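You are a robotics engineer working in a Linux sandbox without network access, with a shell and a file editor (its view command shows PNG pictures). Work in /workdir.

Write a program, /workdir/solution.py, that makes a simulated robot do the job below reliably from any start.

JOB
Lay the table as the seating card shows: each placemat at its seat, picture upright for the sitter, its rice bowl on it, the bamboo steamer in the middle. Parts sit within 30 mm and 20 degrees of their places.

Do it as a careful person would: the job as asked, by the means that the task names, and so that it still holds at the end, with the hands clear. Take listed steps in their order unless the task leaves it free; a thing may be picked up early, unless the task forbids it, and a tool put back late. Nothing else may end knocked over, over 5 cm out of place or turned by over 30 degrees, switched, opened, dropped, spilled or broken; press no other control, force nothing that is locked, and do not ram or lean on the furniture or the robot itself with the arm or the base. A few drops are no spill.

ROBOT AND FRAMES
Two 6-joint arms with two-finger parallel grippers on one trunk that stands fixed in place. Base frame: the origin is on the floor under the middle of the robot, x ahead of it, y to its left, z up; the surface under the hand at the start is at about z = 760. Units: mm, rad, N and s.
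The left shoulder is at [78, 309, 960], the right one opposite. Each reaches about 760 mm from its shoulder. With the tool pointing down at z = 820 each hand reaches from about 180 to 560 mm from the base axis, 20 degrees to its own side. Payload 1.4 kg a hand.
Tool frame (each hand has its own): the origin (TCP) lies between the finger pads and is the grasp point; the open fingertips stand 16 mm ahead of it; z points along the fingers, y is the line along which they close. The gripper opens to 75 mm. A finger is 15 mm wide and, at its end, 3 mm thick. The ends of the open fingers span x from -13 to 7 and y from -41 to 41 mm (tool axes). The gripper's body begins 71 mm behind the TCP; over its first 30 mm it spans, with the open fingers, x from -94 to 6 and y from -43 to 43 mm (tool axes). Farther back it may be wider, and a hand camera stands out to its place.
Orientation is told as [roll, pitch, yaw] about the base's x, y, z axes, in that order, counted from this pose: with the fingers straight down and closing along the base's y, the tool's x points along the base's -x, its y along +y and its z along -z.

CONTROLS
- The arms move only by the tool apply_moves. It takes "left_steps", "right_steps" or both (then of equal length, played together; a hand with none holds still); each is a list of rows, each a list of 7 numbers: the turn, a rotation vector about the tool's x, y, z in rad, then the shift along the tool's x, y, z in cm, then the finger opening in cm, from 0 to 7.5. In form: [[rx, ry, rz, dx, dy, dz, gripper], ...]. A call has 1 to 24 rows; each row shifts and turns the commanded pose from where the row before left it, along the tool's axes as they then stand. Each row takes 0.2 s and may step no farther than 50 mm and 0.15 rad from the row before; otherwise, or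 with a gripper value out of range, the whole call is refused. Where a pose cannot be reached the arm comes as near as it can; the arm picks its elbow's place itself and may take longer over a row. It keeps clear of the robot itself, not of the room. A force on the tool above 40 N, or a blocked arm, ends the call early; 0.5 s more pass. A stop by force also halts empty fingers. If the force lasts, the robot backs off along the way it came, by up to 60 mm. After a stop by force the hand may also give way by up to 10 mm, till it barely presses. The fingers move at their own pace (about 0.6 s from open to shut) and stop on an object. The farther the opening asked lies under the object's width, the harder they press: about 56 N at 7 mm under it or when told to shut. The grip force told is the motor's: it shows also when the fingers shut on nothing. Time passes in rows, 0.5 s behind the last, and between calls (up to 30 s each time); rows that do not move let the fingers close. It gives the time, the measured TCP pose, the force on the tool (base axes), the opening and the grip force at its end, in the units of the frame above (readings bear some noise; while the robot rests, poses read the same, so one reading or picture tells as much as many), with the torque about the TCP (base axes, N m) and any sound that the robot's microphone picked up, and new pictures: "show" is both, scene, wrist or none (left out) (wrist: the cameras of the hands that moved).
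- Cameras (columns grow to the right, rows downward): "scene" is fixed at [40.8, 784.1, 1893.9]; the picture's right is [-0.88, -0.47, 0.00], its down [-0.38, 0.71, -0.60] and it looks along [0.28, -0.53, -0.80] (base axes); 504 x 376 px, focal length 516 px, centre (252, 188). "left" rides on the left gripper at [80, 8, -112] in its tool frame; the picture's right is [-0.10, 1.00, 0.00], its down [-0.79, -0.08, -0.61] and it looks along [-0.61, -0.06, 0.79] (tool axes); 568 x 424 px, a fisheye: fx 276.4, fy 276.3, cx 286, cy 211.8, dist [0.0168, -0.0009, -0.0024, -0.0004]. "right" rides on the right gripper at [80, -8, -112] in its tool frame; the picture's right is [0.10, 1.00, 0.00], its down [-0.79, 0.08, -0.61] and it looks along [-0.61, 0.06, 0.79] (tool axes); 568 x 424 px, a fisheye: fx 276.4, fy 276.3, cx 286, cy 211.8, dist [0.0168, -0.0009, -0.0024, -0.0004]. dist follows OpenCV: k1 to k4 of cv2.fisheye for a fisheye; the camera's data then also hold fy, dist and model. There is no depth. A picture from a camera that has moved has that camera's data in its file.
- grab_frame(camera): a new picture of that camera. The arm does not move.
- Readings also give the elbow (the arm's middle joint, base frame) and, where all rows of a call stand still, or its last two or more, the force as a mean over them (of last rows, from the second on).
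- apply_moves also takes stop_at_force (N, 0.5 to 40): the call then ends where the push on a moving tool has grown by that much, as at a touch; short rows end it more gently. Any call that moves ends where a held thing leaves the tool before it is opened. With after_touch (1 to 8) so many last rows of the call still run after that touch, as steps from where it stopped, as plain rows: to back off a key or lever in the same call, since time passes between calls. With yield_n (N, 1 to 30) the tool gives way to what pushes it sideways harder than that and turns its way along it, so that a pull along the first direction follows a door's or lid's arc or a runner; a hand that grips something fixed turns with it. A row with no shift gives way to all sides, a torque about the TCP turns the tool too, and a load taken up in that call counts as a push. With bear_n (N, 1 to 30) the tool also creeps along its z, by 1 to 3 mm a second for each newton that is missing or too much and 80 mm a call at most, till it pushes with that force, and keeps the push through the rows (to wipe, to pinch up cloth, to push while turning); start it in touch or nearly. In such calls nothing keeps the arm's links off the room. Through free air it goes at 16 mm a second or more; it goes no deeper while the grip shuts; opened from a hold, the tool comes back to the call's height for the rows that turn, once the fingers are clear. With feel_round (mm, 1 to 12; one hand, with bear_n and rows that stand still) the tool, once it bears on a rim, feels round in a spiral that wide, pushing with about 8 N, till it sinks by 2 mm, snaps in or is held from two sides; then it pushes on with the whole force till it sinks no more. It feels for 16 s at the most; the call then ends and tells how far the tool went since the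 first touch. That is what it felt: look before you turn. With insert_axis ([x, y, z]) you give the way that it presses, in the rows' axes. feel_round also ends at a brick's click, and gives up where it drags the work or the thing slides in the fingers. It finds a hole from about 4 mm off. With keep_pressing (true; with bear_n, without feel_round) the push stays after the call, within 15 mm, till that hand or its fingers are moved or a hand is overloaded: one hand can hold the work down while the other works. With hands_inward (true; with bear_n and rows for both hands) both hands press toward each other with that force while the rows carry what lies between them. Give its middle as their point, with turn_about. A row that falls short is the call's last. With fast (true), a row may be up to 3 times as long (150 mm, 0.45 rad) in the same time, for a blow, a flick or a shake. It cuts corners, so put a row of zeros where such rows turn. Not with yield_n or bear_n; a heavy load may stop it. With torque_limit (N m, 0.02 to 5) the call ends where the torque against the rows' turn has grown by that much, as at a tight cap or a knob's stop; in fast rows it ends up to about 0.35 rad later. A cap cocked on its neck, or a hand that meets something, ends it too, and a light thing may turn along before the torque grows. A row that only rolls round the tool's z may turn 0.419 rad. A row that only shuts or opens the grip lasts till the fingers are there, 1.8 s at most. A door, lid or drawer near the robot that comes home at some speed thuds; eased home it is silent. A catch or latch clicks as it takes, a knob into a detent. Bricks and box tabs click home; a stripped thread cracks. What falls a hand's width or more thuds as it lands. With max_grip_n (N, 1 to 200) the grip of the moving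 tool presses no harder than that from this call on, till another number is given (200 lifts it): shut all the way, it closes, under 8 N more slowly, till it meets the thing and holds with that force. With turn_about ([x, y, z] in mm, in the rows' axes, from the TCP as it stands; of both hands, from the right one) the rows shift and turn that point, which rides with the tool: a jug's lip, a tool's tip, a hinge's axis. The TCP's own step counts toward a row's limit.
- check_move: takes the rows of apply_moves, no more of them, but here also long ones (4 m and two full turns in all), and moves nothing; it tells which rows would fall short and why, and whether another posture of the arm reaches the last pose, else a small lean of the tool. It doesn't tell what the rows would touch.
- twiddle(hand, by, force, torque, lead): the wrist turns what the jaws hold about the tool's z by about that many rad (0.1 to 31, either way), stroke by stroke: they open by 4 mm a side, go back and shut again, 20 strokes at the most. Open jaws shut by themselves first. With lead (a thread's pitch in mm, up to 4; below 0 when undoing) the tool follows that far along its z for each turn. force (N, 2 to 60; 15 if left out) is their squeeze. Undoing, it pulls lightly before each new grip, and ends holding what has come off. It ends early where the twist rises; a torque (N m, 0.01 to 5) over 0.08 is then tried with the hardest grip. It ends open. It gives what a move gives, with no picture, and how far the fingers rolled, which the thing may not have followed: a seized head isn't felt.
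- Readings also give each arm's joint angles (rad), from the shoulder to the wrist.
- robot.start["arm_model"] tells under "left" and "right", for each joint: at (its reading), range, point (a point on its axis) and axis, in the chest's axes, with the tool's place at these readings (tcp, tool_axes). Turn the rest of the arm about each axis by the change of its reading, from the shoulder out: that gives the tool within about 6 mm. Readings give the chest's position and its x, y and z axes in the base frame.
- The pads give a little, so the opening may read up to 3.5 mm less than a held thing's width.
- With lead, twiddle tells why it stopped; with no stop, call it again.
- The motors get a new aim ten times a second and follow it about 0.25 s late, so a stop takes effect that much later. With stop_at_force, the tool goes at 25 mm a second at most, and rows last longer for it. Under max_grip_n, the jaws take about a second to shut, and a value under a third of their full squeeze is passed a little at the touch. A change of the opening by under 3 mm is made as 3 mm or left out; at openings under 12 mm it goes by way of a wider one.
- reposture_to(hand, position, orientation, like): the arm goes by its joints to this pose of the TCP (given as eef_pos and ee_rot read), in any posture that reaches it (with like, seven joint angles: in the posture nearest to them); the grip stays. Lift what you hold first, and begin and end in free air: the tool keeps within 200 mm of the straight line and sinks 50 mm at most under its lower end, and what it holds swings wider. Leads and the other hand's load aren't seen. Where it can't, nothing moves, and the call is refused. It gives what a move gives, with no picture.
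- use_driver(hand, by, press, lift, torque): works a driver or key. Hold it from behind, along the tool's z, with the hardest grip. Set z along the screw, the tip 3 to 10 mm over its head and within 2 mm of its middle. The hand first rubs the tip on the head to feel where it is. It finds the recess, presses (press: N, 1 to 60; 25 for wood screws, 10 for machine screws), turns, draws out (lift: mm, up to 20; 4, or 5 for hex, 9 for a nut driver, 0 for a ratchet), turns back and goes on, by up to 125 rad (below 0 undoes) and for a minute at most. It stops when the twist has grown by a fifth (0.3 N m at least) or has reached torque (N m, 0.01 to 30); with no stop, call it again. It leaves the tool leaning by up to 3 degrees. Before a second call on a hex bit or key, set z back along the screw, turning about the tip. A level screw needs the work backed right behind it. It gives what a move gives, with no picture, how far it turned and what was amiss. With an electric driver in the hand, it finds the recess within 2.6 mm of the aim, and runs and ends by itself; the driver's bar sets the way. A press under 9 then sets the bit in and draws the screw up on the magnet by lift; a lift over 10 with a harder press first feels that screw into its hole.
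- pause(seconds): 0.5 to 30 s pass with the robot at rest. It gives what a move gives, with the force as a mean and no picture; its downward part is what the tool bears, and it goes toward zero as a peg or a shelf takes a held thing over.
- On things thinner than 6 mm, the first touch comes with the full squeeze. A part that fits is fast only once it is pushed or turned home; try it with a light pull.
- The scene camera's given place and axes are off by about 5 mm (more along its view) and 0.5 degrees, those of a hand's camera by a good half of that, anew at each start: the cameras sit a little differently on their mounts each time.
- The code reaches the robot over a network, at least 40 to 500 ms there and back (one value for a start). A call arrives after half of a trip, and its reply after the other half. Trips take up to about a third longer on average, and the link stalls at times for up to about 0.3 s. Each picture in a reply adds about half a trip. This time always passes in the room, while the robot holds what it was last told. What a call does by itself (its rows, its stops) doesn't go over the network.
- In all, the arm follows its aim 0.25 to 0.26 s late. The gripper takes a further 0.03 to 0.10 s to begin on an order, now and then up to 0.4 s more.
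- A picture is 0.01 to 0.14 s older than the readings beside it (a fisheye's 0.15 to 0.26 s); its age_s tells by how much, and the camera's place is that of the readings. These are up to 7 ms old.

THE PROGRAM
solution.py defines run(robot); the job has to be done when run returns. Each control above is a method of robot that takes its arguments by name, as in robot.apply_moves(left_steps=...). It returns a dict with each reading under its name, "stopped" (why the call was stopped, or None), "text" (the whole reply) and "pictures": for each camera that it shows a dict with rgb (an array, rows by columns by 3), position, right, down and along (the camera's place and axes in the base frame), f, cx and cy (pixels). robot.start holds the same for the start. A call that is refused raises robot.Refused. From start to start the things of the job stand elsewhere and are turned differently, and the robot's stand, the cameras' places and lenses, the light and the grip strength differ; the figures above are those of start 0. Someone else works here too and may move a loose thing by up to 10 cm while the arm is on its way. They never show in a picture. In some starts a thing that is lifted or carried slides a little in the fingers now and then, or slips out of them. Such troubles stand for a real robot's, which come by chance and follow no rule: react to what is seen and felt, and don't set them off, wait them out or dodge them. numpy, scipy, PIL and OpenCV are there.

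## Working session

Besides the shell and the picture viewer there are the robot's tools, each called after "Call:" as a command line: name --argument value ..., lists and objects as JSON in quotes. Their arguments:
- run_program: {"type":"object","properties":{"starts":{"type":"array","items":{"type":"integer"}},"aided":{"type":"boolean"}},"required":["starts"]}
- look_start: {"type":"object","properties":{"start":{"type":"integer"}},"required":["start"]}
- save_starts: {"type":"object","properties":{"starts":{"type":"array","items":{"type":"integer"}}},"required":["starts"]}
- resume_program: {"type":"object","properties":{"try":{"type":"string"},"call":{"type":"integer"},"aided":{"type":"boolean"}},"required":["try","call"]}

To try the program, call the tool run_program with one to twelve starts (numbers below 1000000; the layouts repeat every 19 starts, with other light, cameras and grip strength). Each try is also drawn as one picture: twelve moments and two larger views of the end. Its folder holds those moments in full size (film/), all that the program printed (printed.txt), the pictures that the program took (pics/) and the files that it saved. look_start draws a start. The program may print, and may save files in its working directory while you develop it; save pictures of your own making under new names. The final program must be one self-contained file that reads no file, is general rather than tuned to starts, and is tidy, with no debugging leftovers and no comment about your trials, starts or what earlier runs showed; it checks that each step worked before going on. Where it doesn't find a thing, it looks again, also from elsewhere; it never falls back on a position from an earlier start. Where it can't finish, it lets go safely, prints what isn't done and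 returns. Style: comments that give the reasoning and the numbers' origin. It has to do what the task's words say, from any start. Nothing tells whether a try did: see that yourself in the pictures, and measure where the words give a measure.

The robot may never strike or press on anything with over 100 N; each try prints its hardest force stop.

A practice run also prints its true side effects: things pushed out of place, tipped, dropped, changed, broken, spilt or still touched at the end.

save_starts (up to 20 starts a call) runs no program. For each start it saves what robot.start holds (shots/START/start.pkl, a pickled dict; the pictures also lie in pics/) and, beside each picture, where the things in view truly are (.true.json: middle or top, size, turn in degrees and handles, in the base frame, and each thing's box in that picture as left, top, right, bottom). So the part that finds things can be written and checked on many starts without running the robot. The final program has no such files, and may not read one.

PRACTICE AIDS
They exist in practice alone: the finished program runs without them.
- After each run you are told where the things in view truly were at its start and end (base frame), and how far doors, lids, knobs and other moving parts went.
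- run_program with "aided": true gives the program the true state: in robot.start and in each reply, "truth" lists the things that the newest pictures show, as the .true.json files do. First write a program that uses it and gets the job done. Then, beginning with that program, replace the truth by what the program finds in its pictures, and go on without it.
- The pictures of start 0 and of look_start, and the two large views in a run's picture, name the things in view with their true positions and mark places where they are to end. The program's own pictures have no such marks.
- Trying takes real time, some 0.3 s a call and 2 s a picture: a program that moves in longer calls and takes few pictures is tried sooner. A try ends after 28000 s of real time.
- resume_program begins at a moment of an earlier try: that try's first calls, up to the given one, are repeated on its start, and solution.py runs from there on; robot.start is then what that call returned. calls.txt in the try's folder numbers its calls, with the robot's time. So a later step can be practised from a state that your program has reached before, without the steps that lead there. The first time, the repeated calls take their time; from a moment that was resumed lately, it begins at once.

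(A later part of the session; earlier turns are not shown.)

```bash
cd /workdir; cat dev/src/p4*; cat dev/src/p5*
```

```text
# ---------------------------------------------------------------- the arms

# Measures from the arm model: axis of the first joint, upper arm, forearm, wrist link, and wrist to TCP.
SHOULDER_X, SHOULDER_Y, SHOULDER_Z, SHOULDER_OUT = 60.0, 300.0, 960.0, 20.0
UPPER_ARM, FOREARM, WRIST_LINK, HAND_Z, HAND_X = 264.0, 252.3, 73.9, 166.4, 44.2
LEAST_BEND = 0.64                # nearer to full stretch the arm's force reading runs wild
TIP = 16.0                       # the fingertips stand this far ahead of the TCP
DOWN = np.diag([-1.0, 1.0, -1.0])
STIFFNESS = np.repeat([80e3, 10e3], 3)       # N mm a rad, as measured: shoulder and elbow, and the wrist's joints
JOINTS = np.eye(6) + np.outer([0, 1, 1, 0, 0, 0], np.eye(6)[3])      # what each does to the posture (see posture_of)


def shoulder(hand):
    return np.array([SHOULDER_X, SHOULDER_Y * SIDE[hand]])


def nearer_hand(xy):
    return "left" if xy[1] > 0 else "right"


def shoulder_distances(xy):
    return np.array([norm(xy - shoulder(hand)) for hand in SIDE])


def about(axis, angle):
    angle = np.asarray(angle, float)
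    return turn(angle.reshape(-1, 1) * np.eye(3)[axis]).reshape(angle.shape + (3, 3))


def pointing(azimuth, tilt, roll):
    """Tool axes with the fingers swung outward from straight down by tilt, and rolled about themselves."""
    return about(2, azimuth) @ about(1, -np.asarray(tilt)) @ DOWN @ about(2, roll)


def posture_of(hand, pos, rot):
    """Azimuth, shoulder lift, elbow bend, wrist pitch, sway and roll for poses of the TCP."""
    x, z = rot[..., 0], rot[..., 2]
    wrist = pos - HAND_Z * z - HAND_X * x - at_height(shoulder(hand), SHOULDER_Z)
    azimuth = bearing(wrist)
    out = at_height(towards(azimuth), 0.0)
    across = np.cross(UP, out)
    pitch = np.arctan2(dot(z, out), z[..., 2]) % (2 * np.pi)
    link = np.sin(pitch)[..., None] * out + np.cos(pitch)[..., None] * UP
    unrolled = np.cross(across, link)
    roll = np.arctan2(dot(np.cross(unrolled, x), z), dot(unrolled, x))
    end = wrist - WRIST_LINK * link
    far, high = dot(end, out) - SHOULDER_OUT, end[..., 2]
    bend = np.arccos(np.clip((far ** 2 + high ** 2 - UPPER_ARM ** 2 - FOREARM ** 2) / (2 * UPPER_ARM * FOREARM), -1, 1))
    lift = np.arctan2(far, high) - np.arctan2(FOREARM * np.sin(bend), UPPER_ARM + FOREARM * np.cos(bend))
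    return np.stack([azimuth, lift, bend, pitch, np.arcsin(np.clip(dot(z, across), -1, 1)), roll], -1)


def pose_of(hand, posture):
    azimuth, lift, bend, pitch, sway, roll = np.moveaxis(posture, -1, 0)
    far = SHOULDER_OUT + UPPER_ARM * np.sin(lift) + FOREARM * np.sin(lift + bend) + WRIST_LINK * np.sin(pitch)
    high = SHOULDER_Z + UPPER_ARM * np.cos(lift) + FOREARM * np.cos(lift + bend) + WRIST_LINK * np.cos(pitch)
    rot = about(2, azimuth) @ about(1, pitch) @ about(0, -sway) @ about(2, roll)
    wrist = at_height(shoulder(hand) + far[..., None] * towards(azimuth), high)
    return wrist + HAND_Z * rot[..., 2] + HAND_X * rot[..., 0], rot


def reaches(hand, pos, rot):
    """Whether the joints allow these poses, with 0.07 rad to spare."""
    azimuth, lift, bend, pitch, sway, roll = np.moveaxis(posture_of(hand, pos, rot), -1, 0)
    return ((bend > LEAST_BEND) & (bend < 2.6) & (np.abs(pitch - lift - bend - 0.24) < 1.47)
            & (np.abs(sway) < 1.0) & (np.abs(roll) < 1.99) & (np.abs(azimuth) < 1.45))


def tip_offset(rot):
    """From the TCP to where the shut fingertips bear: the lower corner of their end, which spans x from -13 to 7."""
    return TIP * rot[..., 2] - (3 + 10 * np.tanh(rot[..., 2, :1] / 0.07)) * rot[..., 0]


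def tip_pose(hand, xy, z, tilt, roll):
    """The pose that puts the shut fingertips at xy, leaning in the plane of the arm."""
    rot = pointing(bearing(xy - shoulder(hand)), tilt, roll)
    return at_height(xy, z) - tip_offset(rot), rot


def pressing(hand, xy, z, tilt, roll, push):
    """The command that makes the fingertips push so (N) at that pose: each soft joint is told to go as much
    farther as it will yield. Far out that is over 5 degrees at the wrist."""
    pos, rot = tip_pose(hand, xy, z, tilt, roll)
    posture, corner = posture_of(hand, pos, rot), np.einsum("...i,...ij->...j", tip_offset(rot), rot)
    moved, turned = pose_of(hand, posture[..., None, :] + 1e-3 * JOINTS)
    levers = (moved + dot(turned, corner[..., None, None, :]) - at_height(xy, z)[..., None, :]) / 1e-3
    return pose_of(hand, posture + dot(levers, push[..., None, :]) / STIFFNESS @ JOINTS)


def hand_points(opening):
    """Points on the outside of the hand, in tool axes."""
    points = []
    # Each finger widens from its tip: (height above the tip, front edge, thickness).
    for height, front, thick in ((0, -13, 3), (20, -32, 10), (40, -54, 18), (58, -78, 26), (75, -94, 32)):
        points += [(x, side * (opening / 2 + thick), TIP - height)
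                   for x in (front, (front + 7) / 2, 7) for side in (-1, 1)]
    points += [(x, y, z) for x in (-94, -44, 6) for y in (-50, 0, 50) for z in (-68, -101)]      # body
    points += [(x, y, z) for x in (45, 75, 105) for y in (-22, 22) for z in (-100, -135)]        # camera
    points += [(-44 + x, y, z) for x, y in ((-35, 0), (35, 0), (0, -35), (0, 35)) for z in (-140, -190)]
    return np.array(points, float)


class Hindered(Exception):
    """A move was cut short."""


class Arm:
    """Keeps track of the commanded pose, from which every row counts, and turns paths into rows."""

    def __init__(self, robot, hand):
        self.robot, self.hand = robot, hand
        self.opening = 75.0
        self.holding = False
        self.bias = np.zeros(6)      # of its camera's pose, see View
        self.read(robot.start)
        self.aim = self.pos, self.rot

    def read(self, reply):
        self.pos = np.array(reply[self.hand + "_eef_pos"], float)
        self.rot = Rotation.from_euler("xyz", reply[self.hand + "_ee_rot"]).as_matrix() @ DOWN
        self.width = reply[self.hand + "_width"]
        self.force = np.array(reply[self.hand + "_wrist_force"], float)

    def tip(self, tilt, roll):
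        """Where that corner of the fingertips is which bears at this tilt and roll."""
        rot = pointing(0.0, tilt, roll)
        return self.pos + self.rot @ (tip_offset(rot) @ rot)

    def send(self, rows, **options):
        for first in range(0, len(rows), 24):
            reply = self.robot.apply_moves(**{self.hand + "_steps": rows[first:first + 24]}, **options)
            self.read(reply)
            short = [float(mm) for mm in re.findall(r"short by ([\d.]+) mm", reply["text"])]
            if reply["stopped"] or "out of reach" in reply["text"]:
                DBG("  HINDERED", [line for line in reply["text"].split("\n") if not line.startswith(("left_", "right_", "chest"))], self.pos, self.aim[0], posture_of(self.hand, *self.aim) * 57.3)
                if reply["stopped"] or max(short, default=np.inf) > 10 or len(rows) > first + 24:
                    self.aim = self.pos, self.rot
                    raise Hindered(f"{self.hand} arm: {reply['stopped'] or 'out of reach'}")

    def follow(self, positions, rotations, pace, rest=0, **options):
        """Go through these poses at no more than pace mm a row, then stand still for some rows."""
        pos, rot = self.aim
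        rows = []
        for next_pos, next_rot in zip(positions, rotations):
            swing = Rotation.from_matrix(rot.T @ next_rot).as_rotvec()
            count = int(np.ceil(max(norm(next_pos - pos) / pace, norm(swing) / 0.145, 1e-6)))
            step = (next_pos - pos) / count
            for _ in range(count):
                rows.append([*(swing / count), *(rot.T @ step / 10), self.opening / 10])
                rot = rot @ turn(swing / count)
            pos = next_pos
        self.aim = pos, rot
        self.send(rows + [[0.0] * 6 + [self.opening / 10]] * rest, **options)

    def move(self, pose, pace):
        self.follow([pose[0]], [pose[1]], pace)

    def shift(self, by, pace, rest=0):
        self.follow([self.aim[0] + by], [self.aim[1]], pace, rest)

    def grip(self, opening, **options):
        self.opening = opening
        self.send([[0.0] * 6 + [opening / 10]], **options)

    def travel(self, goal, opening):
        """Go through free air by the joints: every pose on that way can be reached if both ends can."""
        self.opening = opening
        first, last = posture_of(self.hand, *self.aim), posture_of(self.hand, *goal)
        pos, rot = pose_of(self.hand, np.linspace(first, last, 200))
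        swing = Rotation.from_matrix(rot[:-1].transpose(0, 2, 1) @ rot[1:]).magnitude()
        rows = np.r_[0, np.cumsum(np.maximum(norm(np.diff(pos, axis=0)) / 36, swing / 0.135))]
        picks = np.searchsorted(rows, np.linspace(0, rows[-1], int(rows[-1]) + 2)[1:] - 1e-9)
        self.follow(pos[picks], rot[picks], 45, rest=1)


# ---------------------------------------------------------------- the map of the table

GOOD = 9.0                       # with less doubt than this a thing counts as seen well


def resample(points, step):
    along = np.r_[0, np.cumsum(norm(np.diff(points, axis=0)))]
    marks = np.linspace(0, along[-1], int(along[-1] / step) + 2)
    return np.stack([np.interp(marks, along, points[:, i]) for i in (0, 1)], -1)


def pair_up(found, known):
    """Which known thing each found one is: by a mat's picture where that was read, else by nearness."""
    def unlike(seen, thing):
        if seen.seat and thing.seat:
            return -100 if seen.seat is thing.seat else 45
        covered = [any(one in other.below for other in others) for one, others in ((seen, found), (thing, known))]
        return min(norm(seen.xy - thing.xy) + 15 * (covered[0] != covered[1]) + 45 * (seen.kind != thing.kind), 45)

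    cost = np.reshape([unlike(seen, thing) for seen in found for thing in known], (len(found), len(known)))
    return {found[i]: known[j] for i, j in zip(*linear_sum_assignment(cost)) if cost[i, j] < 45}


class Scene:
    """Where things stand, and where there is room."""

    def __init__(self, table, card, seats, middle):
        self.table, self.card, self.seats, self.middle = table, card, seats, middle
        self.card_home = card.xy
        self.things = []
        axes = [np.arange(-half + 50, half - 49, 10.0) for half in table.size / 2]
        self.grid = table.to_base(np.stack(np.meshgrid(*axes, indexing="ij"), -1))
        self.cells = self.grid.reshape(-1, 2)

    def all(self, *kinds, but=()):
        return [t for t in self.things if t.kind in kinds and t not in but]

    def tall(self, but=()):
        return self.all("bowl", "steamer", but=but)

    def above(self, mat):
        return [other for other in self.things if mat in other.below]

    def missing(self, kind):
        return (1 if kind == "steamer" else len(self.seats)) - len(self.all(kind))

    def should_show(self, thing, view):
        """Whether enough of a thing's rim lies in plain view that it can't have been overlooked."""
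        rim = at_height(thing.xy + thing.radius * towards(AROUND), TOP + thing.height)[None]
        shown = (view.sample(view.clear, rim) > 0) & (norm(rim - view.eye) < 560)
        shown &= ~hidden(view, rim, self.tall([thing]), self.card)
        for upper in self.above(thing):
            shown &= norm(rim[..., :2] - upper.xy) > MAT_R + 12
        return shown.mean() > (0.4 if self.above(thing) else 0.75)

    def merge(self, found, known, view):
        """Take what a view showed into the map. Gives the map's thing for each found one that was taken."""
        same = pair_up(found, known)
        for seen, thing in same.items():
            better = seen.doubt < thing.doubt + 2.5 or norm(seen.xy - thing.xy) > 2 * seen.doubt + 6
            if better:
                thing.xy, thing.doubt, thing.buns = seen.xy, seen.doubt, seen.buns
            if seen.askew is not None and (better or thing.askew is None):
                thing.askew = seen.askew
            thing.seat, thing.tints = seen.seat or thing.seat, thing.tints + seen.tints
        gone = [thing for thing in known if thing not in same.values() and self.should_show(thing, view)]
        self.things = [thing for thing in self.things if thing not in gone]
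        for seen in found:
            if seen in same:
                continue
            # A sure find ousts the most doubtful thing of its kind, if there is one too many.
            sure = seen.seat if seen.kind == "mat" else seen.doubt < GOOD + 3
            rivals = [t for t in self.all(seen.kind) if not t.seat and (seen.seat or t not in same.values())]
            if sure and rivals and not self.missing(seen.kind):
                self.things.remove(min(rivals, key=lambda t: norm(t.xy - seen.xy) - 20 * t.doubt))
            likely = seen.kind != "mat" or seen.doubt < GOOD or any(up.seat and seen in up.below for up in found)
            if self.missing(seen.kind) and (sure or likely):
                self.things.append(seen)
                same[seen] = seen
        for seen, thing in same.items():
            thing.fresh |= seen.doubt < GOOD and not (thing.kind == "mat" and (seen.below or self.missing("mat")))
        return same

    def note(self, view):
        """Bring the map up to date with a view."""
        self.merge(find_tall(view, self.table, self.card), self.tall(), view)
        mats = find_mats(view, self.table, self.card, self.tall(), self.seats)
        same = self.merge(mats, self.all("mat"), view)
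        for upper, lower in [(same[a], same[b]) for a in same for b in a.below if b in same]:
            lower.below = [other for other in lower.below if other is not upper]
            upper.below = [other for other in upper.below if other is not lower] + [lower]
        for mat in self.all("mat"):
            mat.below = [low for low in mat.below if low in self.things and norm(low.xy - mat.xy) < 2 * MAT_R - 4]

    def may_hide(self, mat):
        """Whether a mat that is missing could lie right under this one."""
        return self.missing("mat") and not (mat.single or mat.below or self.above(mat))

    def card_strayed(self):
        return norm(self.card.xy - self.card_home)

    def place_of(self, seat):
        """Where a seat's mat is to lie: up to 20 mm off the seat if the card stands that near."""
        spots = seat.xy + np.arange(0, 21, 2.0)[:, None, None] * towards(np.arange(0, 6.28, 0.2))
        spots = spots.reshape(-1, 2)
        gap = 3 + max(self.card_strayed() - 39, 0)      # more if the card must not go any farther
        return spots[np.minimum(self.card.gap(spots) - MAT_R, gap).round(1).argmax()]

    def room(self, xy, radius, others=()):
        """The least gap between a disc at xy and the table's edge, the card or these things."""
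        gap = np.minimum(self.table.margin(xy), self.card.gap(xy))
        for other in others:
            gap = np.minimum(gap, norm(xy - other.xy) - other.radius)
        return gap - radius

    def headroom(self, pos, rot, opening, but=(), card=True):
        """The least gap between a hand at these poses and anything that stands up."""
        points = pos[..., None, :] + hand_points(opening) @ np.swapaxes(rot, -1, -2)
        xy, z = points[..., :2], points[..., 2]
        gap = np.maximum(xy[..., 0] - PLATE_X - 12, z - PLATE_Z)        # the robot itself keeps that far off it
        if card:
            gap = np.minimum(gap, np.maximum(self.card.gap(xy), z - TOP - CARD_H))
        for hand in SIDE:
            gap = np.minimum(gap, norm(xy - shoulder(hand)) - 60)
        for thing in self.tall(but):
            gap = np.minimum(gap, np.maximum(norm(xy - thing.xy) - thing.radius, z - TOP - MAT_H - thing.height))
        return gap.min(-1)

    def in_the_way(self, thing):
        """The things that a thing must go round: a carried one passes over the mats."""
        return self.all(*SIZES, but=[thing] + thing.below) if thing.kind == "mat" else self.tall([thing])

    def leeway(self, xy, thing):
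        """The room that a thing would have at xy. The card gets a wider berth: it can't be put back."""
        return np.minimum(self.room(xy, thing.radius, self.in_the_way(thing)), self.card.gap(xy) - thing.radius - 15)

    def ways_from(self, thing):
        """Cheapest ways over the grid. Tight places cost more, and going through other things very much."""
        room = self.leeway(self.grid, thing)
        cost = 1 + 2 * np.clip(1 - room / 25, 0, 1) ** 2 + np.where(room < 0, 5 - 2 * room, 0)
        cost += 4 * np.maximum(-self.room(self.grid, thing.radius, self.tall([thing])), 0)     # parking is much work
        cost = (cost + 1000 * (self.room(self.grid, thing.radius) < 0)).ravel()
        index = np.arange(cost.size).reshape(room.shape)
        links = [(index[:, :-1], index[:, 1:]), (index[:-1], index[1:]),
                 (index[:-1, :-1], index[1:, 1:]), (index[:-1, 1:], index[1:, :-1])]
        a, b = (np.concatenate([link[i].ravel() for link in links]) for i in (0, 1))
        graph = coo_matrix((norm(self.cells[a] - self.cells[b]) * (cost[a] + cost[b]) / 2, (a, b)), (cost.size,) * 2)
        return dijkstra(graph, directed=False, indices=norm(self.cells - thing.xy).argmin(), return_predecessors=True)

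    def route(self, thing, goal):
        """A way of few straight legs to the goal, in 10 mm steps, and the things that block it."""
        cells, others = self.cells, self.in_the_way(thing)
        before = self.ways_from(thing)[1]
        chain = [norm(cells - goal).argmin()]
        while before[chain[-1]] >= 0:
            chain.append(before[chain[-1]])
        points = np.array([thing.xy, *cells[chain[-2:0:-1]], goal])
        room = np.minimum(self.leeway(points, thing), 18)
        corners = [0]
        while corners[-1] < len(points) - 1:
            i = corners[-1]
            for j in range(len(points) - 1, i, -1):
                leg = np.linspace(points[i], points[j], j - i + 1)
                if (self.leeway(leg, thing) >= room[i:j + 1] - 3).all():
                    break
            corners.append(j)
        path = resample(points[corners], 10)
        gaps = [norm(path - other.xy) - other.radius - thing.radius for other in others]
        return path, [other for other, gap in zip(others, gaps)
                      if gap[-1] < -4 or gap.min() < min(gap[0], 0) - 4]

    def lane_gap(self, xy, radius, seats=None):
        """The gap to the lanes along which the mats go, from the middle of the table to the seats."""
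        return np.min([segment_distance(xy, self.middle, seat.xy) for seat in seats or self.seats], 0) - MAT_R - radius


def parking_layouts(thing, cells, room, toll, taken, standing, depth):
    """Ways to park a thing on one of the cells, cheapest first: (cost, [(thing, spot), ...]).

    Things still standing may be moved in their turn, depth times over; those in taken have their spots.
    """
    gaps = [norm(cells - xy) - other.radius - thing.radius for other, xy in taken + [(t, t.xy) for t in standing]]
    gaps = np.reshape(gaps, (-1, len(cells)))
    own = 200 + toll + 0.2 * norm(cells - thing.xy) - np.minimum(room - thing.radius, 40)
    own += 80 * (cells[:, 1] * thing.xy[1] < -1e4)       # from the other half, it may have to change hands
    own += (2 * np.maximum(30 - gaps, 0) * (gaps >= 12)).sum(0)
    fixed = gaps[:len(taken)] if depth else gaps
    fit = (room > thing.radius + 8) & (fixed >= 12).all(0) & (norm(cells - thing.xy) > 30)
    guess = np.where(fit, own + 250 * (gaps < 12).sum(0), np.inf)
    layouts = []
    for _ in range((1, 6, 24)[depth]):
        best = guess.argmin()
        if np.isinf(guess[best]):
            break
        guess[norm(cells - cells[best]) < 25] = np.inf
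        crowded = [t for t, gap in zip(standing, gaps[len(taken):, best]) if gap < 12]
        cost, moves = own[best], [(thing, cells[best])]
        for other in crowded:
            rest = [t for t in standing if t not in crowded and t not in dict(moves)]
            extra, more = (parking_layouts(other, cells, room, toll, taken + moves, rest, depth - 1) + [(np.inf, [])])[0]
            cost, moves = cost + extra, moves + more
        if cost < np.inf:
            layouts.append((cost, moves))
    return sorted(layouts, key=lambda layout: layout[0])
```

```bash
cd /workdir; cat dev/src/p6*
```

```text
# ---------------------------------------------------------------- work with the fingertips

TILTS = np.arange(0.0, 0.66, 0.05)
FARTHEST = 645.0                 # from the shoulder's axis, at the greatest of these tilts


def raised(hand, pose, by):
    """The pose lifted, and drawn in as far as the arm needs it."""
    pos, rot = pose
    inward = at_height(unit(shoulder(hand) - pos[:2]), 0.0)
    trials = pos + by * UP + np.arange(0, 80, 4.0)[:, None] * inward
    return trials[reaches(hand, trials, rot).argmax()], rot


def touch_down(arm, pose, beyond):
    """From above, set the shut fingers on the surface that the pose names, and tell them to go so much beyond."""
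    arm.aim, arm.opening = (arm.pos, arm.rot), 0.0
    arm.move(raised(arm.hand, pose, 16), 20)
    arm.move((pose[0] - beyond * UP, pose[1]), 3.5)       # under 20 mm a second the touch is soft


def drag(arm, path, tilt, rolls, level, force):
    """Slide the fingertips along a path, pressing on the mat that lies at this level.

    They are told to push down, and forward against the mat's friction (0.6 as measured). The joints' own
    friction is worth 7 mm of depth more, and a lead that is set anew every few points by how far they trailed.
    """
    arm.grip(0)
    touch_down(arm, tip_pose(arm.hand, path[0], TOP + level * MAT_H, tilt, rolls[0]), 7)
    tip = arm.tip(tilt, rolls[0])
    arm.move(pressing(arm.hand, path[0], tip[2] - 7, tilt, rolls[0], -force * UP), 5)
    course = bearing(np.gradient(path, axis=0))
    pushes, lead = force * at_height(0.6 * towards(course), -1.0), 5 * towards(course[0])
    for first in range(1, len(path), 5):
        part = slice(first, first + 5)
        leads = np.array([spin(lead, angle - course[first - 1]) for angle in course[part]])
        arm.follow(*pressing(arm.hand, path[part] + leads, tip[2] - 7, tilt, rolls[part], pushes[part]), 20)
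        tip = arm.tip(tilt, rolls[part][-1])
        DBG("  slide err", path[part][-1] - tip[:2], "lead", leads[-1], "z", round(tip[2]), "F", round(norm(arm.force)))
        lead = leads[-1] + 0.8 * (path[part][-1] - tip[:2])
        lead *= min(1, 25 / (norm(lead) + 1e-9))
    for _ in range(2):
        short = path[-1] - arm.tip(tilt, rolls[-1])[:2]
        if not 3 < norm(short) < 25:
            break
        arm.shift(at_height(short, 0.0), 8)
    # Take the sideways pull out of the soft arm first, or it would flick the mat as it rises.
    arm.follow([arm.pos - 4 * UP, arm.pos + 10 * UP], [arm.rot] * 2, 8)
    arm.move(raised(arm.hand, arm.aim, 75), 30)


def skim(arm, mat, path, tilt, roll):
    """Feel whether a mat lies on another; if so, push it by its side, which leaves the lower one behind.

    In motion the arm holds its height to some 3 mm only. So the fingertips start too low and rise slowly:
    for a good part of the way they pass over the lower mat and still meet the upper.
    """
    arm.grip(0)
    heights = []
    for xy in (path[7], path[0]):
        if heights:
            arm.follow(*tip_pose(arm.hand, path[[7, 0]], TOP + 32, tilt, roll), 14)
        touch_down(arm, tip_pose(arm.hand, xy, TOP + (0 if heights else 2 * MAT_H), tilt, roll), 18)
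        arm.shift(0 * UP, 1, rest=1)
        heights.append(arm.tip(tilt, roll)[2])
    top, table = heights
    layers = round((top - table) / MAT_H)
    mat.single = layers < 2
    DBG("  skim: thick %.1f" % (top - table))
    if not mat.single:
        underside = (top + table + (layers - 2) * MAT_H) / 2
        z = table + 3
        for _ in range(8):
            arm.follow(*tip_pose(arm.hand, path[:1], z, tilt, roll), 4, rest=1)
            if arm.tip(tilt, roll)[2] > underside - 2:
                break
            z += 3
        for first, height in zip(range(1, len(path), 2), np.linspace(0, 4, len(path) // 2)):
            DBG("   h %.1f" % (arm.tip(tilt, roll)[2] - table))
            z += 0.5 * (underside + height - arm.tip(tilt, roll)[2])
            arm.follow(*tip_pose(arm.hand, path[first:first + 2], z, tilt, roll), 8)
    arm.move(raised(arm.hand, arm.aim, 85), 30)


def plan_skim(scene, mat):
    """A sweep from the bare table into a mat: (hand, path of the fingertips, tilt, roll) or None.

    It goes round a shoulder, as the joints that set the height then rest, and the fingers' straight back leads.
    """
    options = []
    for hand, sense, length in product(SIDE, (1, -1), (100, 65)):
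        out = mat.xy - shoulder(hand)
        along = np.arange(-MAT_R - 28, length - MAT_R, 7.5)
        path = shoulder(hand) + norm(out) * towards(bearing(out) + sense * along / norm(out))
        way = mat.xy + np.linspace(0, length, 10)[:, None] * unit(mat.xy - path[3])
        able = reaches(hand, *tip_pose(hand, path, TOP + 8, TILTS[5:, None], 1.2 * sense)).all(1)
        tilt = TILTS[5 + able.argmax()]
        hard, soft = scene.room(way, MAT_R, scene.tall()), scene.room(way[:7], MAT_R, scene.in_the_way(mat))
        if (able.any() and scene.room(path[0], 18, scene.all("mat")) > 0 and hard[1:].min() > min(hard[0], 10)
                and soft.min() > -8 and scene.headroom(*tip_pose(hand, path, TOP, tilt, 1.2 * sense), 0).min() > 10):
            cost = 0.3 * norm(way[-1] - (mat.seat.xy if mat.seat else scene.middle)) + 100 * tilt - length
            options.append((cost + mat.luck(), hand, path, tilt, 1.2 * sense))
    return min(options, key=lambda option: option[0])[1:] if options else None


def plan_slide(scene, path, twist=0.0):
    """How the fingertips can slide along a path while they turn by twist: (cost, hand, tilt, rolls) or None."""
    options = []
    # The command runs some 25 mm ahead of the fingertips, and it too must keep off the robot.
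    ahead = np.vstack([path[:-1], path[-1] + 25 * unit(path[-1] - path[-2])])
    for hand in SIDE:
        out = path - shoulder(hand)
        if norm(out).max() > FARTHEST:
            continue
        rolls = bearing(out) - np.linspace(0, twist, len(path))
        rolls = rolls - (rolls.max() + rolls.min()) / 2 + np.linspace(-1.5, 1.5, 7)[:, None]
        some = np.unique(np.r_[0:len(path):3, len(path) - 1])
        able = reaches(hand, *tip_pose(hand, path[some], TOP + 8, TILTS[:, None, None], rolls[:, some])).all(-1)
        # If the fingers' end lies level, there is no telling which of its corners bears.
        level = np.exp(-(np.sin(TILTS)[:, None] * np.cos(rolls[:, 0]) / 0.12) ** 2)
        cost = np.where(able, 40 * TILTS[:, None] + 20 * level, np.inf)
        for i in np.flatnonzero(able.any(0)):
            tilt = TILTS[cost[:, i].argmin()]
            gap = scene.headroom(*tip_pose(hand, ahead[some], TOP, tilt, rolls[i, some]), 0).min()
            if gap > 10:
                options.append((cost[:, i].min() + norm(out).mean() / 50 - min(gap, 35), hand, tilt, rolls[i]))
    return min(options, key=lambda option: option[0]) if options else None


def follow_mat(path, presses, twists, gain):
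    """Where the fingertips must go for a mat to follow a path, and how far the mat turns on the way.

    A mat can't be twisted on the spot. But pressed near its rim (presses: from its middle) and dragged,
    it swings round behind the fingers, the more so if these turn the same way (twists: rad a mm).
    The rates and the 7 % of slip are as measured.
    """
    fingers, turns = [path[0] + presses], [np.zeros(len(presses))]
    for step, middle in zip(np.diff(path, axis=0), path[1:]):
        weight = np.minimum(norm(presses) / 76, 1.1) ** 3
        hold = 0.1 + 0.33 * weight
        swing = gain * (0.0054 * weight * dot(spin(unit(presses), QUARTER), step) + hold * twists * norm(step)) / (1 + hold)
        swept = spin(presses, QUARTER) * swing[:, None]
        presses = presses * np.cos(swing)[:, None] + swept + 0.07 * (step + swept)
        fingers.append(middle + presses)
        turns.append(turns[-1] + swing)
    return np.stack(fingers, 1), np.stack(turns, 1)


def plan_drag(scene, mat, path, askew):
    """The drag that takes a mat farthest along a path and turns it most nearly by askew.

    Gives (points of the path covered, turn, fingertip path, hand, tilt, rolls) or None.
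    """
    rho, angle, twists = (grid.ravel() for grid in np.meshgrid(
        [0, 15, 35, 52, 64, 75], np.arange(0, 6.28, np.pi / 12), np.linspace(-0.014, 0.014, 15)))
    keep = ((rho > 0) | (angle == 0)) & (rho <= max(75 - 11 * mat.fails, 52))      # it may have missed the rim
    presses, twists = (rho[:, None] * towards(angle))[keep], twists[keep]
    way = path[:48]
    along = np.r_[0, np.cumsum(norm(np.diff(path, axis=0)))]
    fingers, turns = follow_mat(way, presses, twists, 1.0)
    doubt = np.abs(follow_mat(way, presses, twists, 1.3)[1] - turns)
    doubt += 0.12 * (norm(presses)[:, None] / 76) ** 2 * np.minimum(along[:len(way)] / 60, 1)
    # As it turns about the fingers, an error in the turn is one in its place: keep that off the card.
    nudge = np.maximum.accumulate(np.maximum(1.5 * doubt * norm(presses)[:, None] - scene.card.gap(way) + MAT_R, 0), 1)
    far = np.min([np.maximum.accumulate(norm(fingers - shoulder(hand)), 1) for hand in SIDE], 0)
    left, spare = np.abs(askew - turns), along[-1] - along[:len(way)]
    cost = (0.3 * spare + (spare > 1) * np.maximum(110 - along[:len(way)] / 2, 40)
            + 300 * np.maximum(left - spare / 300, 0) + 60 * left + 120 * doubt + (3 + scene.card_strayed() / 5) * nudge
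            + 1500 * np.abs(twists)[:, None] + 0.1 * np.maximum(far - 480, 0))
    cuts = np.unique(np.r_[len(way) - 1, np.arange(6, len(way) - 4, 5)])
    possible = ((far < FARTHEST) & (np.maximum.accumulate(norm(fingers - way), 1) < 81)
                & (np.abs(twists[:, None] * along[:len(way)]) < 2.4))
    cost = np.where(possible, cost, np.inf)[:, cuts]
    best = None
    for flat in cost.ravel().argsort()[:250]:
        i, cut = flat // len(cuts), cuts[flat % len(cuts)]
        if not cost.flat[flat] < (best[0] + 15 if best else np.inf):
            break
        how = plan_slide(scene, fingers[i, :cut + 1], twists[i] * along[cut])
        if how and (not best or cost.flat[flat] + how[0] < best[0]):
            best = (cost.flat[flat] + how[0], cut + 1, turns[i, cut], fingers[i, :cut + 1], *how[1:])
    return best and best[1:]


def peeling_strokes(mat):
    """Strokes that may pull a mat off those below: (overhang, path of the fingertips, of its middle, its turn).

    Pressed over a lower mat it would take that along, so the fingers press where it overhangs. Near the rim
    they must pull at a slant not to slip off, and they creep outward by a ninth of the mat's way.
    """
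    def apart(xy):
        return np.min([norm(xy - lower.xy) for lower in mat.below], 0)

    sides = np.arange(0, 2 * np.pi, np.pi / 12)
    inward = mat.xy + np.arange(MAT_R, 0, -1.0)[:, None, None] * towards(sides)
    overhangs = (np.cumsum(apart(inward) < MAT_R, 0) == 0).sum(0)
    for side, overhang in zip(sides, overhangs):
        press = MAT_R - np.clip(0.4 * overhang, 7, 25)
        for slant in (-1.0, -0.55, 0.0, 0.55, 1.0):
            if overhang < np.clip(0.75 * overhangs.max(), SLIVER - 2, 45) or abs(slant) < (press - 66) / 16:
                continue
            fingers = mat.xy + press * towards(side) + np.arange(0, 300, 10.0)[:, None] * towards(side + slant)
            middles, lever = [mat.xy], press
            for finger in fingers[1:]:
                lever += 0.11 * (norm(finger - middles[-1]) - lever)
                middles.append(finger - lever * unit(finger - middles[-1]))
                if len(middles) > 4 and (lever > MAT_R + 2 or apart(middles[-1]) > 2 * MAT_R + 18):
                    break
            turned = wrap(bearing(finger - middles[-1]) - side)
            yield overhang, fingers[:len(middles)] + mat.bite * towards(side), np.array(middles), turned


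CARD_SPREAD = 180.0              # the card's weight rests on the corners of its foot, this far from its middle


def pushed(card, spot, push):
    """The card after a push: it both yields and turns, in the ratio that the spread of its footing sets."""
    lever = spot - card.xy
    shift = (CARD_SPREAD ** 2 * push + lever * (lever @ push)) / (CARD_SPREAD ** 2 + lever @ lever)
    return Card(card.xy + shift, card.yaw + spin(lever, QUARTER) @ shift / CARD_SPREAD ** 2)


def plan_card_push(scene, seat, slack):
    """A push on the card by its corner nearest to the seat: (hand, three poses, the card after it) or None.

    The card may end 50 mm from where it stood and the mat 30 mm from its seat: use a like share of both.
    The fingers go farther by slack, which earlier pushes have shown to get lost.
    """
    card = scene.card
    end = np.sign((seat.xy - card.xy) @ card.left)
    spot = card.foot + 9 * card.back + end * CARD_WIDTH / 2 * card.left
    before, beside = (card.foot - seat.xy) @ card.back, end * (seat.xy - spot) @ card.left
    if beside > max(30, 2 * before):
        # The seat lies beside the card: the straight back of the fingers pushes on the board's edge.
        inward, touch = card.yaw - end * QUARTER, spot + 25 * card.back + 10 * end * card.left
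    else:
        inward = card.yaw
        touch = spot = spot - 22 * end * card.left
    trials = []
    for angle in inward + np.linspace(-0.4, 0.4, 5):
        for length in range(4, 100, 2):
            after = pushed(card, spot, length * towards(angle))
            gap, strayed = after.gap(seat.xy) - MAT_R, norm(after.xy - scene.card_home)
            if strayed < 40:
                risk = (max(3 - gap, 0) / 24) ** 4 + (strayed / 42) ** 4
                trials.append((risk, gap, length, angle, norm(after.xy - card.xy)))
    if not trials or min(trials)[1] < card.gap(seat.xy) - MAT_R + 4:
        return None
    _, _, length, angle, shift = min(trials)
    length *= 1 if shift < 20 else 0.7       # most of a long way, then look again
    path = np.array([touch - 30 * towards(inward), touch, touch + (length + slack) * towards(angle)])
    hand = nearer_hand(spot)
    for tilt in np.arange(0.7, 1.15, 0.1):
        poses = tip_pose(hand, path, TOP + 25, tilt, -end * QUARTER)
        if reaches(hand, *poses).all() and scene.headroom(*poses, 0, card=False).min() > 8:
            return hand, list(zip(*poses)), pushed(card, spot, length * towards(angle))
    return None


def push_card(arm, start, touch, end):
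    arm.grip(0)
    arm.aim = arm.pos, arm.rot
    arm.move(start, 12)
    arm.shift(start[0] - arm.pos, 8, rest=1)
    offset = arm.aim[0] - arm.pos
    arm.follow([touch[0] + offset, end[0] + offset], [touch[1], end[1]], 4, rest=1)
    DBG("  card push short by", end[0] - arm.pos)
    arm.shift(np.clip(end[0] - arm.pos, -15, 15), 4, rest=1)
    DBG("  card push short by", end[0] - arm.pos)
    arm.move((start[0] + offset, start[1]), 15)
    arm.move(raised(arm.hand, start, 70), 25)


# ---------------------------------------------------------------- carrying by the rim

# Distance of the grasp from the middle, its height, the flare of the wall, and the opening.
RIM = {"bowl": (52.0, 48.0, 0.30, 48.0), "steamer": (84.0, 44.0, 0.0, 30.0)}
SWINGS = np.linspace(-1.9, 1.9, 21)


def rim_pose(hand, kind, xy, rise, side, swing, extra):
    """The fingers astride the rim, which lies on this side of the tool; extra lean gains reach."""
    reach, height, flare, _ = RIM[kind]
    yaw = bearing(xy - shoulder(hand)) + swing
    inward = side * towards(yaw + QUARTER)
    pos = at_height(xy - inward * (reach + height * np.asarray(extra))[..., None], TOP + height + rise)
    return pos, about(2, yaw) @ DOWN @ about(0, -side * (flare + extra))


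def plan_carry(scene, thing, path, rise):
    """The best arm and grasp for carrying a thing along a path: (hand, side, swings, extra leans) or None."""
    options = []
    share = np.linspace(0, 1, len(path))
    pairs = np.stack(np.indices((len(SWINGS),) * 2), -1).reshape(-1, 2)
    between = pairs[:, :1] + share * (pairs[:, 1:] - pairs[:, :1])
    rises = np.r_[0, np.full(len(path) - 2, rise), 0][:, None]
    for hand in SIDE:
        for side in (1, -1):
            extra = np.full((len(path), len(SWINGS)), np.nan)
            for lean in np.arange(0.3 if thing.kind == "bowl" else 0.15, -0.01, -0.05):
                pose = rim_pose(hand, thing.kind, path[:, None], rise + 15, side, SWINGS, np.full(extra.shape, lean))
                extra[reaches(hand, *pose)] = lean
            pose = rim_pose(hand, thing.kind, path[:, None], rises, side, SWINGS, np.nan_to_num(extra))
            gap = scene.headroom(*pose, RIM[thing.kind][3], [thing])
            merit = np.where(np.isnan(extra) | (gap < 8), -1e4, np.minimum(gap, 35) - 100 * np.nan_to_num(extra))
            if len(thing.buns):
                inner_finger = (pose[0][0, :, :2] - thing.xy) * 0.8
                merit[0] += np.minimum(norm(inner_finger[:, None] - thing.buns).min(1) - 30, 0)
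            steps = np.arange(len(path))
            on_way = np.minimum(merit[steps, np.floor(between).astype(int)], merit[steps, np.ceil(between).astype(int)])
            total = (on_way.min(1) + on_way[:, 0] + on_way[:, -1] - 0.5 * np.abs(pairs[:, 0] - pairs[:, 1])
                     - 2 * np.abs(SWINGS[pairs]).max(1))
            best = total.argmax()
            if on_way[best].min() > -1e3:
                leans = np.maximum(extra[steps, np.floor(between[best]).astype(int)],
                                   extra[steps, np.ceil(between[best]).astype(int)])
                options.append((total[best] + thing.luck(), hand, side, np.interp(between[best], np.arange(len(SWINGS)), SWINGS), leans))
    return max(options, key=lambda option: option[0])[1:] if options else None


def clear_of_rim(hand, pose):
    """A grasp drawn back along the fingers, and lifted."""
    pos, rot = pose
    return raised(hand, (pos - 30 * rot[:, 2], rot), 45)


def carry(arm, thing, path, rise, floors, side, swings, leans):
    """Take a thing by its rim and carry it low, so that a slip does no harm."""
    kind, opening = thing.kind, RIM[thing.kind][3]
    grasp = rim_pose(arm.hand, kind, path[0], floors[0], side, swings[0], leans[0])
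    arm.aim, arm.opening = (arm.pos, arm.rot), opening
    above = grasp[0] - 38 * grasp[1][:, 2]
    arm.follow([above], [grasp[1]], 12, rest=1)
    arm.shift(above - arm.pos, 10)
    arm.shift(38 * grasp[1][:, 2], 5)
    if arm.pos[2] - grasp[0][2] > 8:
        raise Hindered(f"the fingers met something above the {kind}'s rim")
    arm.grip(0, max_grip_n=4)                       # too little to dent a bun
    DBG("  grasp", arm.pos - grasp[0], "width", arm.width)
    if not 1.2 < arm.width < 22:
        arm.grip(opening, max_grip_n=200)
        raise Hindered(f"the fingers missed the {kind}'s rim")
    arm.grip(0, max_grip_n=200)
    arm.holding = True
    offset = arm.aim[0] - arm.pos
    pos, rot = rim_pose(arm.hand, kind, path, rise, side, swings, leans + 0.06)     # the load bends it back
    arm.move((pos[0] + offset, rot[0]), 6)
    sag = max(pos[0, 2] - arm.pos[2], 0) * UP
    arm.follow(pos + offset + sag, rot, 22, rest=1)
    DBG("  carried", arm.pos - pos[-1], "sag", sag[2], "width", arm.width)
    goal = rim_pose(arm.hand, kind, path[-1], floors[1], side, swings[-1], leans[-1])
    drift = at_height((arm.aim[0] - arm.pos)[:2], 0.0)
    arm.move((goal[0] + drift + sag + 8 * UP, rot[-1]), 6)
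    arm.move((goal[0] + drift - 2 * UP, rot[-1]), 3)
    DBG("  set", arm.pos - goal[0], "width", arm.width)
    let_go(arm, opening)


def let_go(arm, opening):
    arm.holding = False
    arm.grip(opening * 0.8)
    arm.move((arm.aim[0] - 35 * arm.rot[:, 2], arm.aim[1]), 9)
    arm.move(raised(arm.hand, arm.aim, 45), 25)
```

```bash
cd /workdir; cat dev/src/p7*; cat dev/logtail.py
```

```text
# ---------------------------------------------------------------- looking

CAMERA = np.array([80.0, 0.0, -112.0])     # the camera's place in tool axes
FREE_VIEW = 0.22                           # the fingers leave the view free around this angle off their axis


def look_pose(arm, xy, height=330.0, roll=0.0):
    """A pose from which the camera sees xy clear of the fingers, from as nearly overhead as the arm reaches."""
    out = xy - shoulder(arm.hand)
    azimuth = np.clip(bearing(out), -1.2, 1.2)
    spot = at_height(shoulder(arm.hand) + max(norm(out), 260) * towards(azimuth), TOP)
    rot = pointing(azimuth, np.arange(0.03, 1.0, 0.03), roll)
    sight = rot @ [-np.sin(FREE_VIEW), 0, np.cos(FREE_VIEW)]
    pos, rot = spot + sight * height / sight[:, 2:] - rot @ CAMERA, rot @ turn(-arm.bias[3:] @ about(2, roll))
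    best = reaches(arm.hand, pos, rot).argmax()
    return pos[best], rot[best]


def card_pose(arm, card, distance):
    """A pose from which the camera sees the card's plan and legend, over whatever stands before it."""
    face = card.on_plan(np.array([-105.0, -45.0]))
    azimuth, dip = bearing(face[:2] - shoulder(arm.hand)), 0.45
    rot = pointing(azimuth, QUARTER - dip - FREE_VIEW, 0.0)
    pos = face - np.arange(distance, 700, 10)[:, None] * at_height(np.cos(dip) * towards(azimuth), -np.sin(dip))
    pos, rot = pos - rot @ CAMERA, rot @ turn(-arm.bias[3:])
    return pos[reaches(arm.hand, pos, rot).argmax()], rot


class Observer:
    """Moves the hand cameras about and keeps the map."""

    def __init__(self, robot):
        self.robot = robot
        self.arms = {hand: Arm(robot, hand) for hand in SIDE}
        self.busy = set(SIDE)        # hands that are not at rest
        self.scene = None
        self.card_view = None        # the hand, pose and camera correction with which the card was read

    def rest(self, hands):
        for arm in (self.arms[hand] for hand in sorted(hands)):
            arm.travel(look_pose(arm, shoulder(arm.hand) + 330 * towards(0.3 * SIDE[arm.hand])), 75)
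        self.busy = self.busy - hands

    def picture(self, hand, pose):
        """Get the other arm out of the way, go to the pose with open fingers and take a picture."""
        self.rest(self.busy - {hand})
        self.busy = {hand}
        self.arms[hand].travel(pose, 75)
        return View(self.robot.grab_frame(camera=hand)["pictures"][hand], self.arms[hand])

    def look_from(self, hand, pose):
        view = self.picture(hand, pose)
        fit_views([view], self.scene.table)
        if not view.rolled:
            self.arms[hand].bias = view.bias + 0.2 * view.change
        self.scene.note(view)

    def hand_for(self, xy):
        return min(SIDE, key=lambda hand: norm(xy - shoulder(hand)) - 100 * (hand in self.busy))

    def look(self, xy, hand=None):
        hand = hand or self.hand_for(xy)
        self.look_from(hand, look_pose(self.arms[hand], xy))

    def look_closely(self, mat, hand, first_roll=QUARTER):
        """Rolled a quarter turn the camera gets farther out, where it sees the least sliver of a lower mat."""
        for thing in [mat] + mat.below:
            thing.doubt = GOOD + 3
        poses = [look_pose(self.arms[hand], mat.xy, 270, roll) for roll in (first_roll, -first_roll)]
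        poses = [pose for pose in poses if reaches(hand, *pose) and self.scene.headroom(*pose, 75) > 30]
        self.look_from(hand, poses[0] if poses else look_pose(self.arms[hand], mat.xy))

    def inspect(self, thing, hand=None):
        if thing.kind == "mat" and (thing.below or self.scene.missing("mat")):
            self.look_closely(thing, hand or self.hand_for(thing.xy))
        else:
            self.look(thing.xy, hand)
        thing.fresh = True

    def search(self, enough):
        """Look over the whole table, at the bowls from the side and closely at the mats, till enough is known."""
        scene = self.scene
        aside = [bowl.xy - (0, 320 * SIDE[nearer_hand(bowl.xy)]) for bowl in scene.all("bowl") if not bowl.tints]
        sweep = [scene.table.to_base(np.array([x, side * y]))
                 for side in (1, -1) for x, y in ((-220, 130), (-200, 450), (130, 450), (100, 130))]
        for xy in aside * (not scene.missing("bowl")) + sweep:
            if not enough():
                self.look(xy)
        for roll in (-QUARTER, QUARTER):
            for mat in scene.all("mat"):
                if not enough() and not scene.above(mat):
                    self.look_closely(mat, nearer_hand(mat.xy * (1, roll if abs(mat.xy[1]) < 100 else 1)), roll)

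    def survey_table(self):
        """Fit the table, and how each camera is off, to views that show its ends and its far edge."""
        pictures = self.robot.start["pictures"]
        views = [View(pictures["scene"])] + [View(pictures[hand], arm) for hand, arm in self.arms.items()]
        for spots in (((480, 430), (640, 0)), ((650, 450), (350, 500), (700, 150))):
            views += [self.picture(hand, look_pose(arm, np.array([x, y * SIDE[hand]])))
                      for hand, arm in self.arms.items() for x, y in spots]
            table = fit_views(views)
            DBG("table", table.middle, np.degrees(table.yaw), table.size, [list(v.edges) for v in views])
            if len({edge for view in views for edge in view.edges}) >= 3 and sum(bool(v.edges) for v in views) >= 5:
                for view in views[1:]:
                    self.arms[view.hand].bias = view.bias
                return table, views[1:]
        raise Hindered("the table's edges were not found")

    def survey(self):
        """Find the table, read the card and make the first map."""
        table, views = self.survey_table()
        glimpsed = next(filter(None, (find_card(view, table) for view in views[::-1])), None)
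        along_far_edge = [Card(table.to_base(np.array([250, y])), table.yaw) for y in (0, 350, -350)]
        for card in [glimpsed] * bool(glimpsed) + along_far_edge:
            for distance in (470, 530, 400):
                for hand in sorted(SIDE, key=lambda hand: hand != nearer_hand(card.xy)):
                    pose = card_pose(self.arms[hand], card, distance)
                    view = self.picture(hand, pose)
                    fit_views([view], table)
                    found = find_card(view, table)
                    plan = found and read_card(view, found, table)
                    DBG("card view", hand, distance, list(view.edges), found and (found.xy, np.degrees(found.yaw)), bool(plan))
                    if plan:
                        self.scene = Scene(table, found, *plan)
                        self.card_view = hand, pose, view.bias + view.change
                        for earlier in views:
                            self.scene.note(earlier)
                        return
                    card = found or card
        raise Hindered("the card could not be read")

    def follow_card(self, expected):
        """Measure the card as it was first measured, so that the errors cancel."""
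        hand, pose, bias = self.card_view
        for rise in (0, 15, -15):
            view = self.picture(hand, (pose[0] + rise * UP, pose[1]))
            view.bias = bias
            view.shift_pose(np.zeros(6))
            found = find_card(view, self.scene.table)
            DBG("  card", found and (found.xy, np.degrees(found.yaw)), "expected", expected.xy, np.degrees(expected.yaw))
            if found:
                break
        self.scene.card = found or expected
        return bool(found)

    def last_look(self, hand, pose, thing):
        """From just above: how far from its place on the map the hand finds a thing; None if anything was moved."""
        scene = self.scene
        view = self.picture(hand, pose)
        near = [seen for seen in find_tall(view, scene.table, scene.card) if norm(seen.xy - pose[0][:2]) < 210]
        same = pair_up(near, scene.tall())
        offsets = {known: seen.xy - known.xy for seen, known in same.items()}
        DBG("  hover", [(seen.kind, seen.xy, round(seen.doubt)) for seen in near], offsets.get(thing))
        if any(seen.doubt < GOOD and (seen not in same or norm(offsets[same[seen]]) > 25) for seen in near):
            return None
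        if thing and thing.kind == "mat":
            points = at_height(thing.xy + RADII[:-2, None, None] * towards(AROUND), TOP + MAT_H)
            bare = (view.sample(view.wood, points) > 0.8)[view.sample(view.clear, points) > 0]
            DBG("  bare", bare.size, bare.sum())
            return None if bare.sum() > 60 + 0.2 * bare.size else np.zeros(2)
        return offsets.get(thing) if thing else np.zeros(2)




import pickle, time, traceback
np.set_printoptions(precision=0, suppress=True, linewidth=250)
LOG = []; OUT = open('dbg.txt', 'w')
def DBG(*a): print(*a, file=OUT, flush=True)
NAMES = {(-245, 0): 'cat', (-11, 497): 'rabbit', (-11, -497): 'dog', (142, 277): 'pink', (142, -277): 'brown'}
YAWS = dict(cat=-87, rabbit=-177, dog=3, pink=93, brown=93)
class Spy:
    def __init__(s, robot): s.r = robot; s.start = robot.start; s.Refused = robot.Refused; s.truth = None; s.t = 0; s.n = 0; s.known = {}
    def apply_moves(s, **k):
        r = s.r.apply_moves(**k); s.t = r['time']; s.n += 1; return r
    def grab_frame(s, camera):
        r = s.r.grab_frame(camera=camera); s.truth = r.get('truth'); s.last = r; s.n += 1; return r
def seat_name(sc, seat):
    l = spin(seat.xy - sc.table.middle, -sc.table.yaw); return NAMES[min(NAMES, key=lambda k: norm(np.array(k) - l))]
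def name(sc, t):
    if t is None: return 'card'
    return (seat_name(sc, t.seat) if t.seat else t.kind) + f"{t.xy}".replace('.', '') + (f"a{np.degrees(t.askew):.0f}" if t.askew is not None else '') + (f"/{len(t.below)}" if t.below else '')
_picture = Observer.picture
def picture(self, hand, pose):
    v = _picture(self, hand, pose); a = self.arms[hand]
    p = dict(self.robot.last['pictures'][hand]); p['rgb'] = cv2.imencode('.jpg', p['rgb'], [cv2.IMWRITE_JPEG_QUALITY, 60])[1]
    LOG.append(dict(tag=traceback.extract_stack()[-2].name, hand=hand, pic=p, truth=self.robot.truth, pos=a.pos, rot=a.rot, bias=a.bias, t=self.robot.t, call=self.robot.n,
                    table=self.scene and self.scene.table.values, card=self.scene and (self.scene.card.xy, self.scene.card.yaw), seats=self.scene and [(s.xy, s.picture, s.tint) for s in self.scene.seats] if len(LOG) < 12 else None))
    return v
Observer.picture = picture
_look = Observer.look_from
def look_from(self, hand, pose):
    sc = self.scene; before = {t: (t.xy, t.askew) for t in sc.things}
    _look(self, hand, pose)
    out = ['-' + name(sc, t) for t in before if t not in sc.things] + ['+' + name(sc, t) for t in sc.things if t not in before]
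    out += [name(sc, t) + f"d{t.xy - before[t][0]}".replace('.', '') for t in sc.things if t in before and (norm(t.xy - before[t][0]) > 8 or (t.askew is None) != (before[t][1] is None))]
    err = []
    for x in self.robot.truth or []:
        kind = x['name'].split()[-1].replace('placemat', 'mat')
        if kind not in SIZES: continue
        xy = np.array(x['centre'][:2]); c = sc.all(kind)
        named = [t for t in c if t.seat and seat_name(sc, t.seat) == x['name'].split()[0]]
        t = min(named or [t for t in c if not t.seat] or [None], key=lambda t: t and norm(t.xy - xy))
        da = 0 if t is None or t.askew is None else np.degrees(wrap(np.radians(YAWS[x['name'].split()[0]] - 3.3 - x['yaw']) + sc.table.yaw - t.askew))
        if t is None or norm(t.xy - xy) > 13 + t.doubt or abs(da) > 5 or x['tilt'] > 8: err.append(f"{x['name'][:6]}{xy}z{x['centre'][2]:.0f}t{x['tilt']:.0f} map {t and name(sc, t)} da{da:.0f}")
    DBG(f"  look#{len(LOG) - 1} {hand[0]}", *out, *(['ERR'] + err if err else []))
Observer.look_from = look_from
_perform = Job.perform
def perform(self, step):
    sc = self.scene
    if not hasattr(self, 'n'): self.n = 0; DBG('MAP', *[name(sc, t) for t in sc.things], 'bias', *[np.r_[a.bias[:3], np.degrees(a.bias[3:])] for a in self.eyes.arms.values()])
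    DBG(f"STEP {self.n} c{self.eyes.robot.n} t{self.eyes.robot.t:.0f}", step.label, step.hand[0], name(sc, step.thing), "to", step.end if step.thing else (step.end.xy, np.degrees(step.end.yaw)), f"turn {np.degrees(step.turned):.0f}" if step.turned else '', getattr(step, "info", ""))
    self.n += 1
    _perform(self, step)
Job.perform = perform
_init = Job.__init__
def init(self, robot):
    global JOB; JOB = self; _init(self, Spy(robot))
Job.__init__ = init
_run = run
def run(robot):
    try: _run(robot)
    except Exception:
        DBG(traceback.format_exc()); print(traceback.format_exc()[-600:])
    pickle.dump(LOG, open('log.pkl', 'wb'))
    sc = JOB.scene
    if sc:
        DBG('END', *[name(sc, t) for t in sc.things])
        DBG('GOALS', {seat_name(sc, s): s.xy.round().tolist() for s in sc.seats}, 'middle', sc.middle, 'table', sc.table.middle, np.degrees(sc.table.yaw), 'card', sc.card_home, sc.card.xy)
        print('steps', getattr(JOB, 'n', 0), 'time', round(JOB.eyes.robot.t), 'looks', len(LOG), 'cpu', round(time.process_time()))
```

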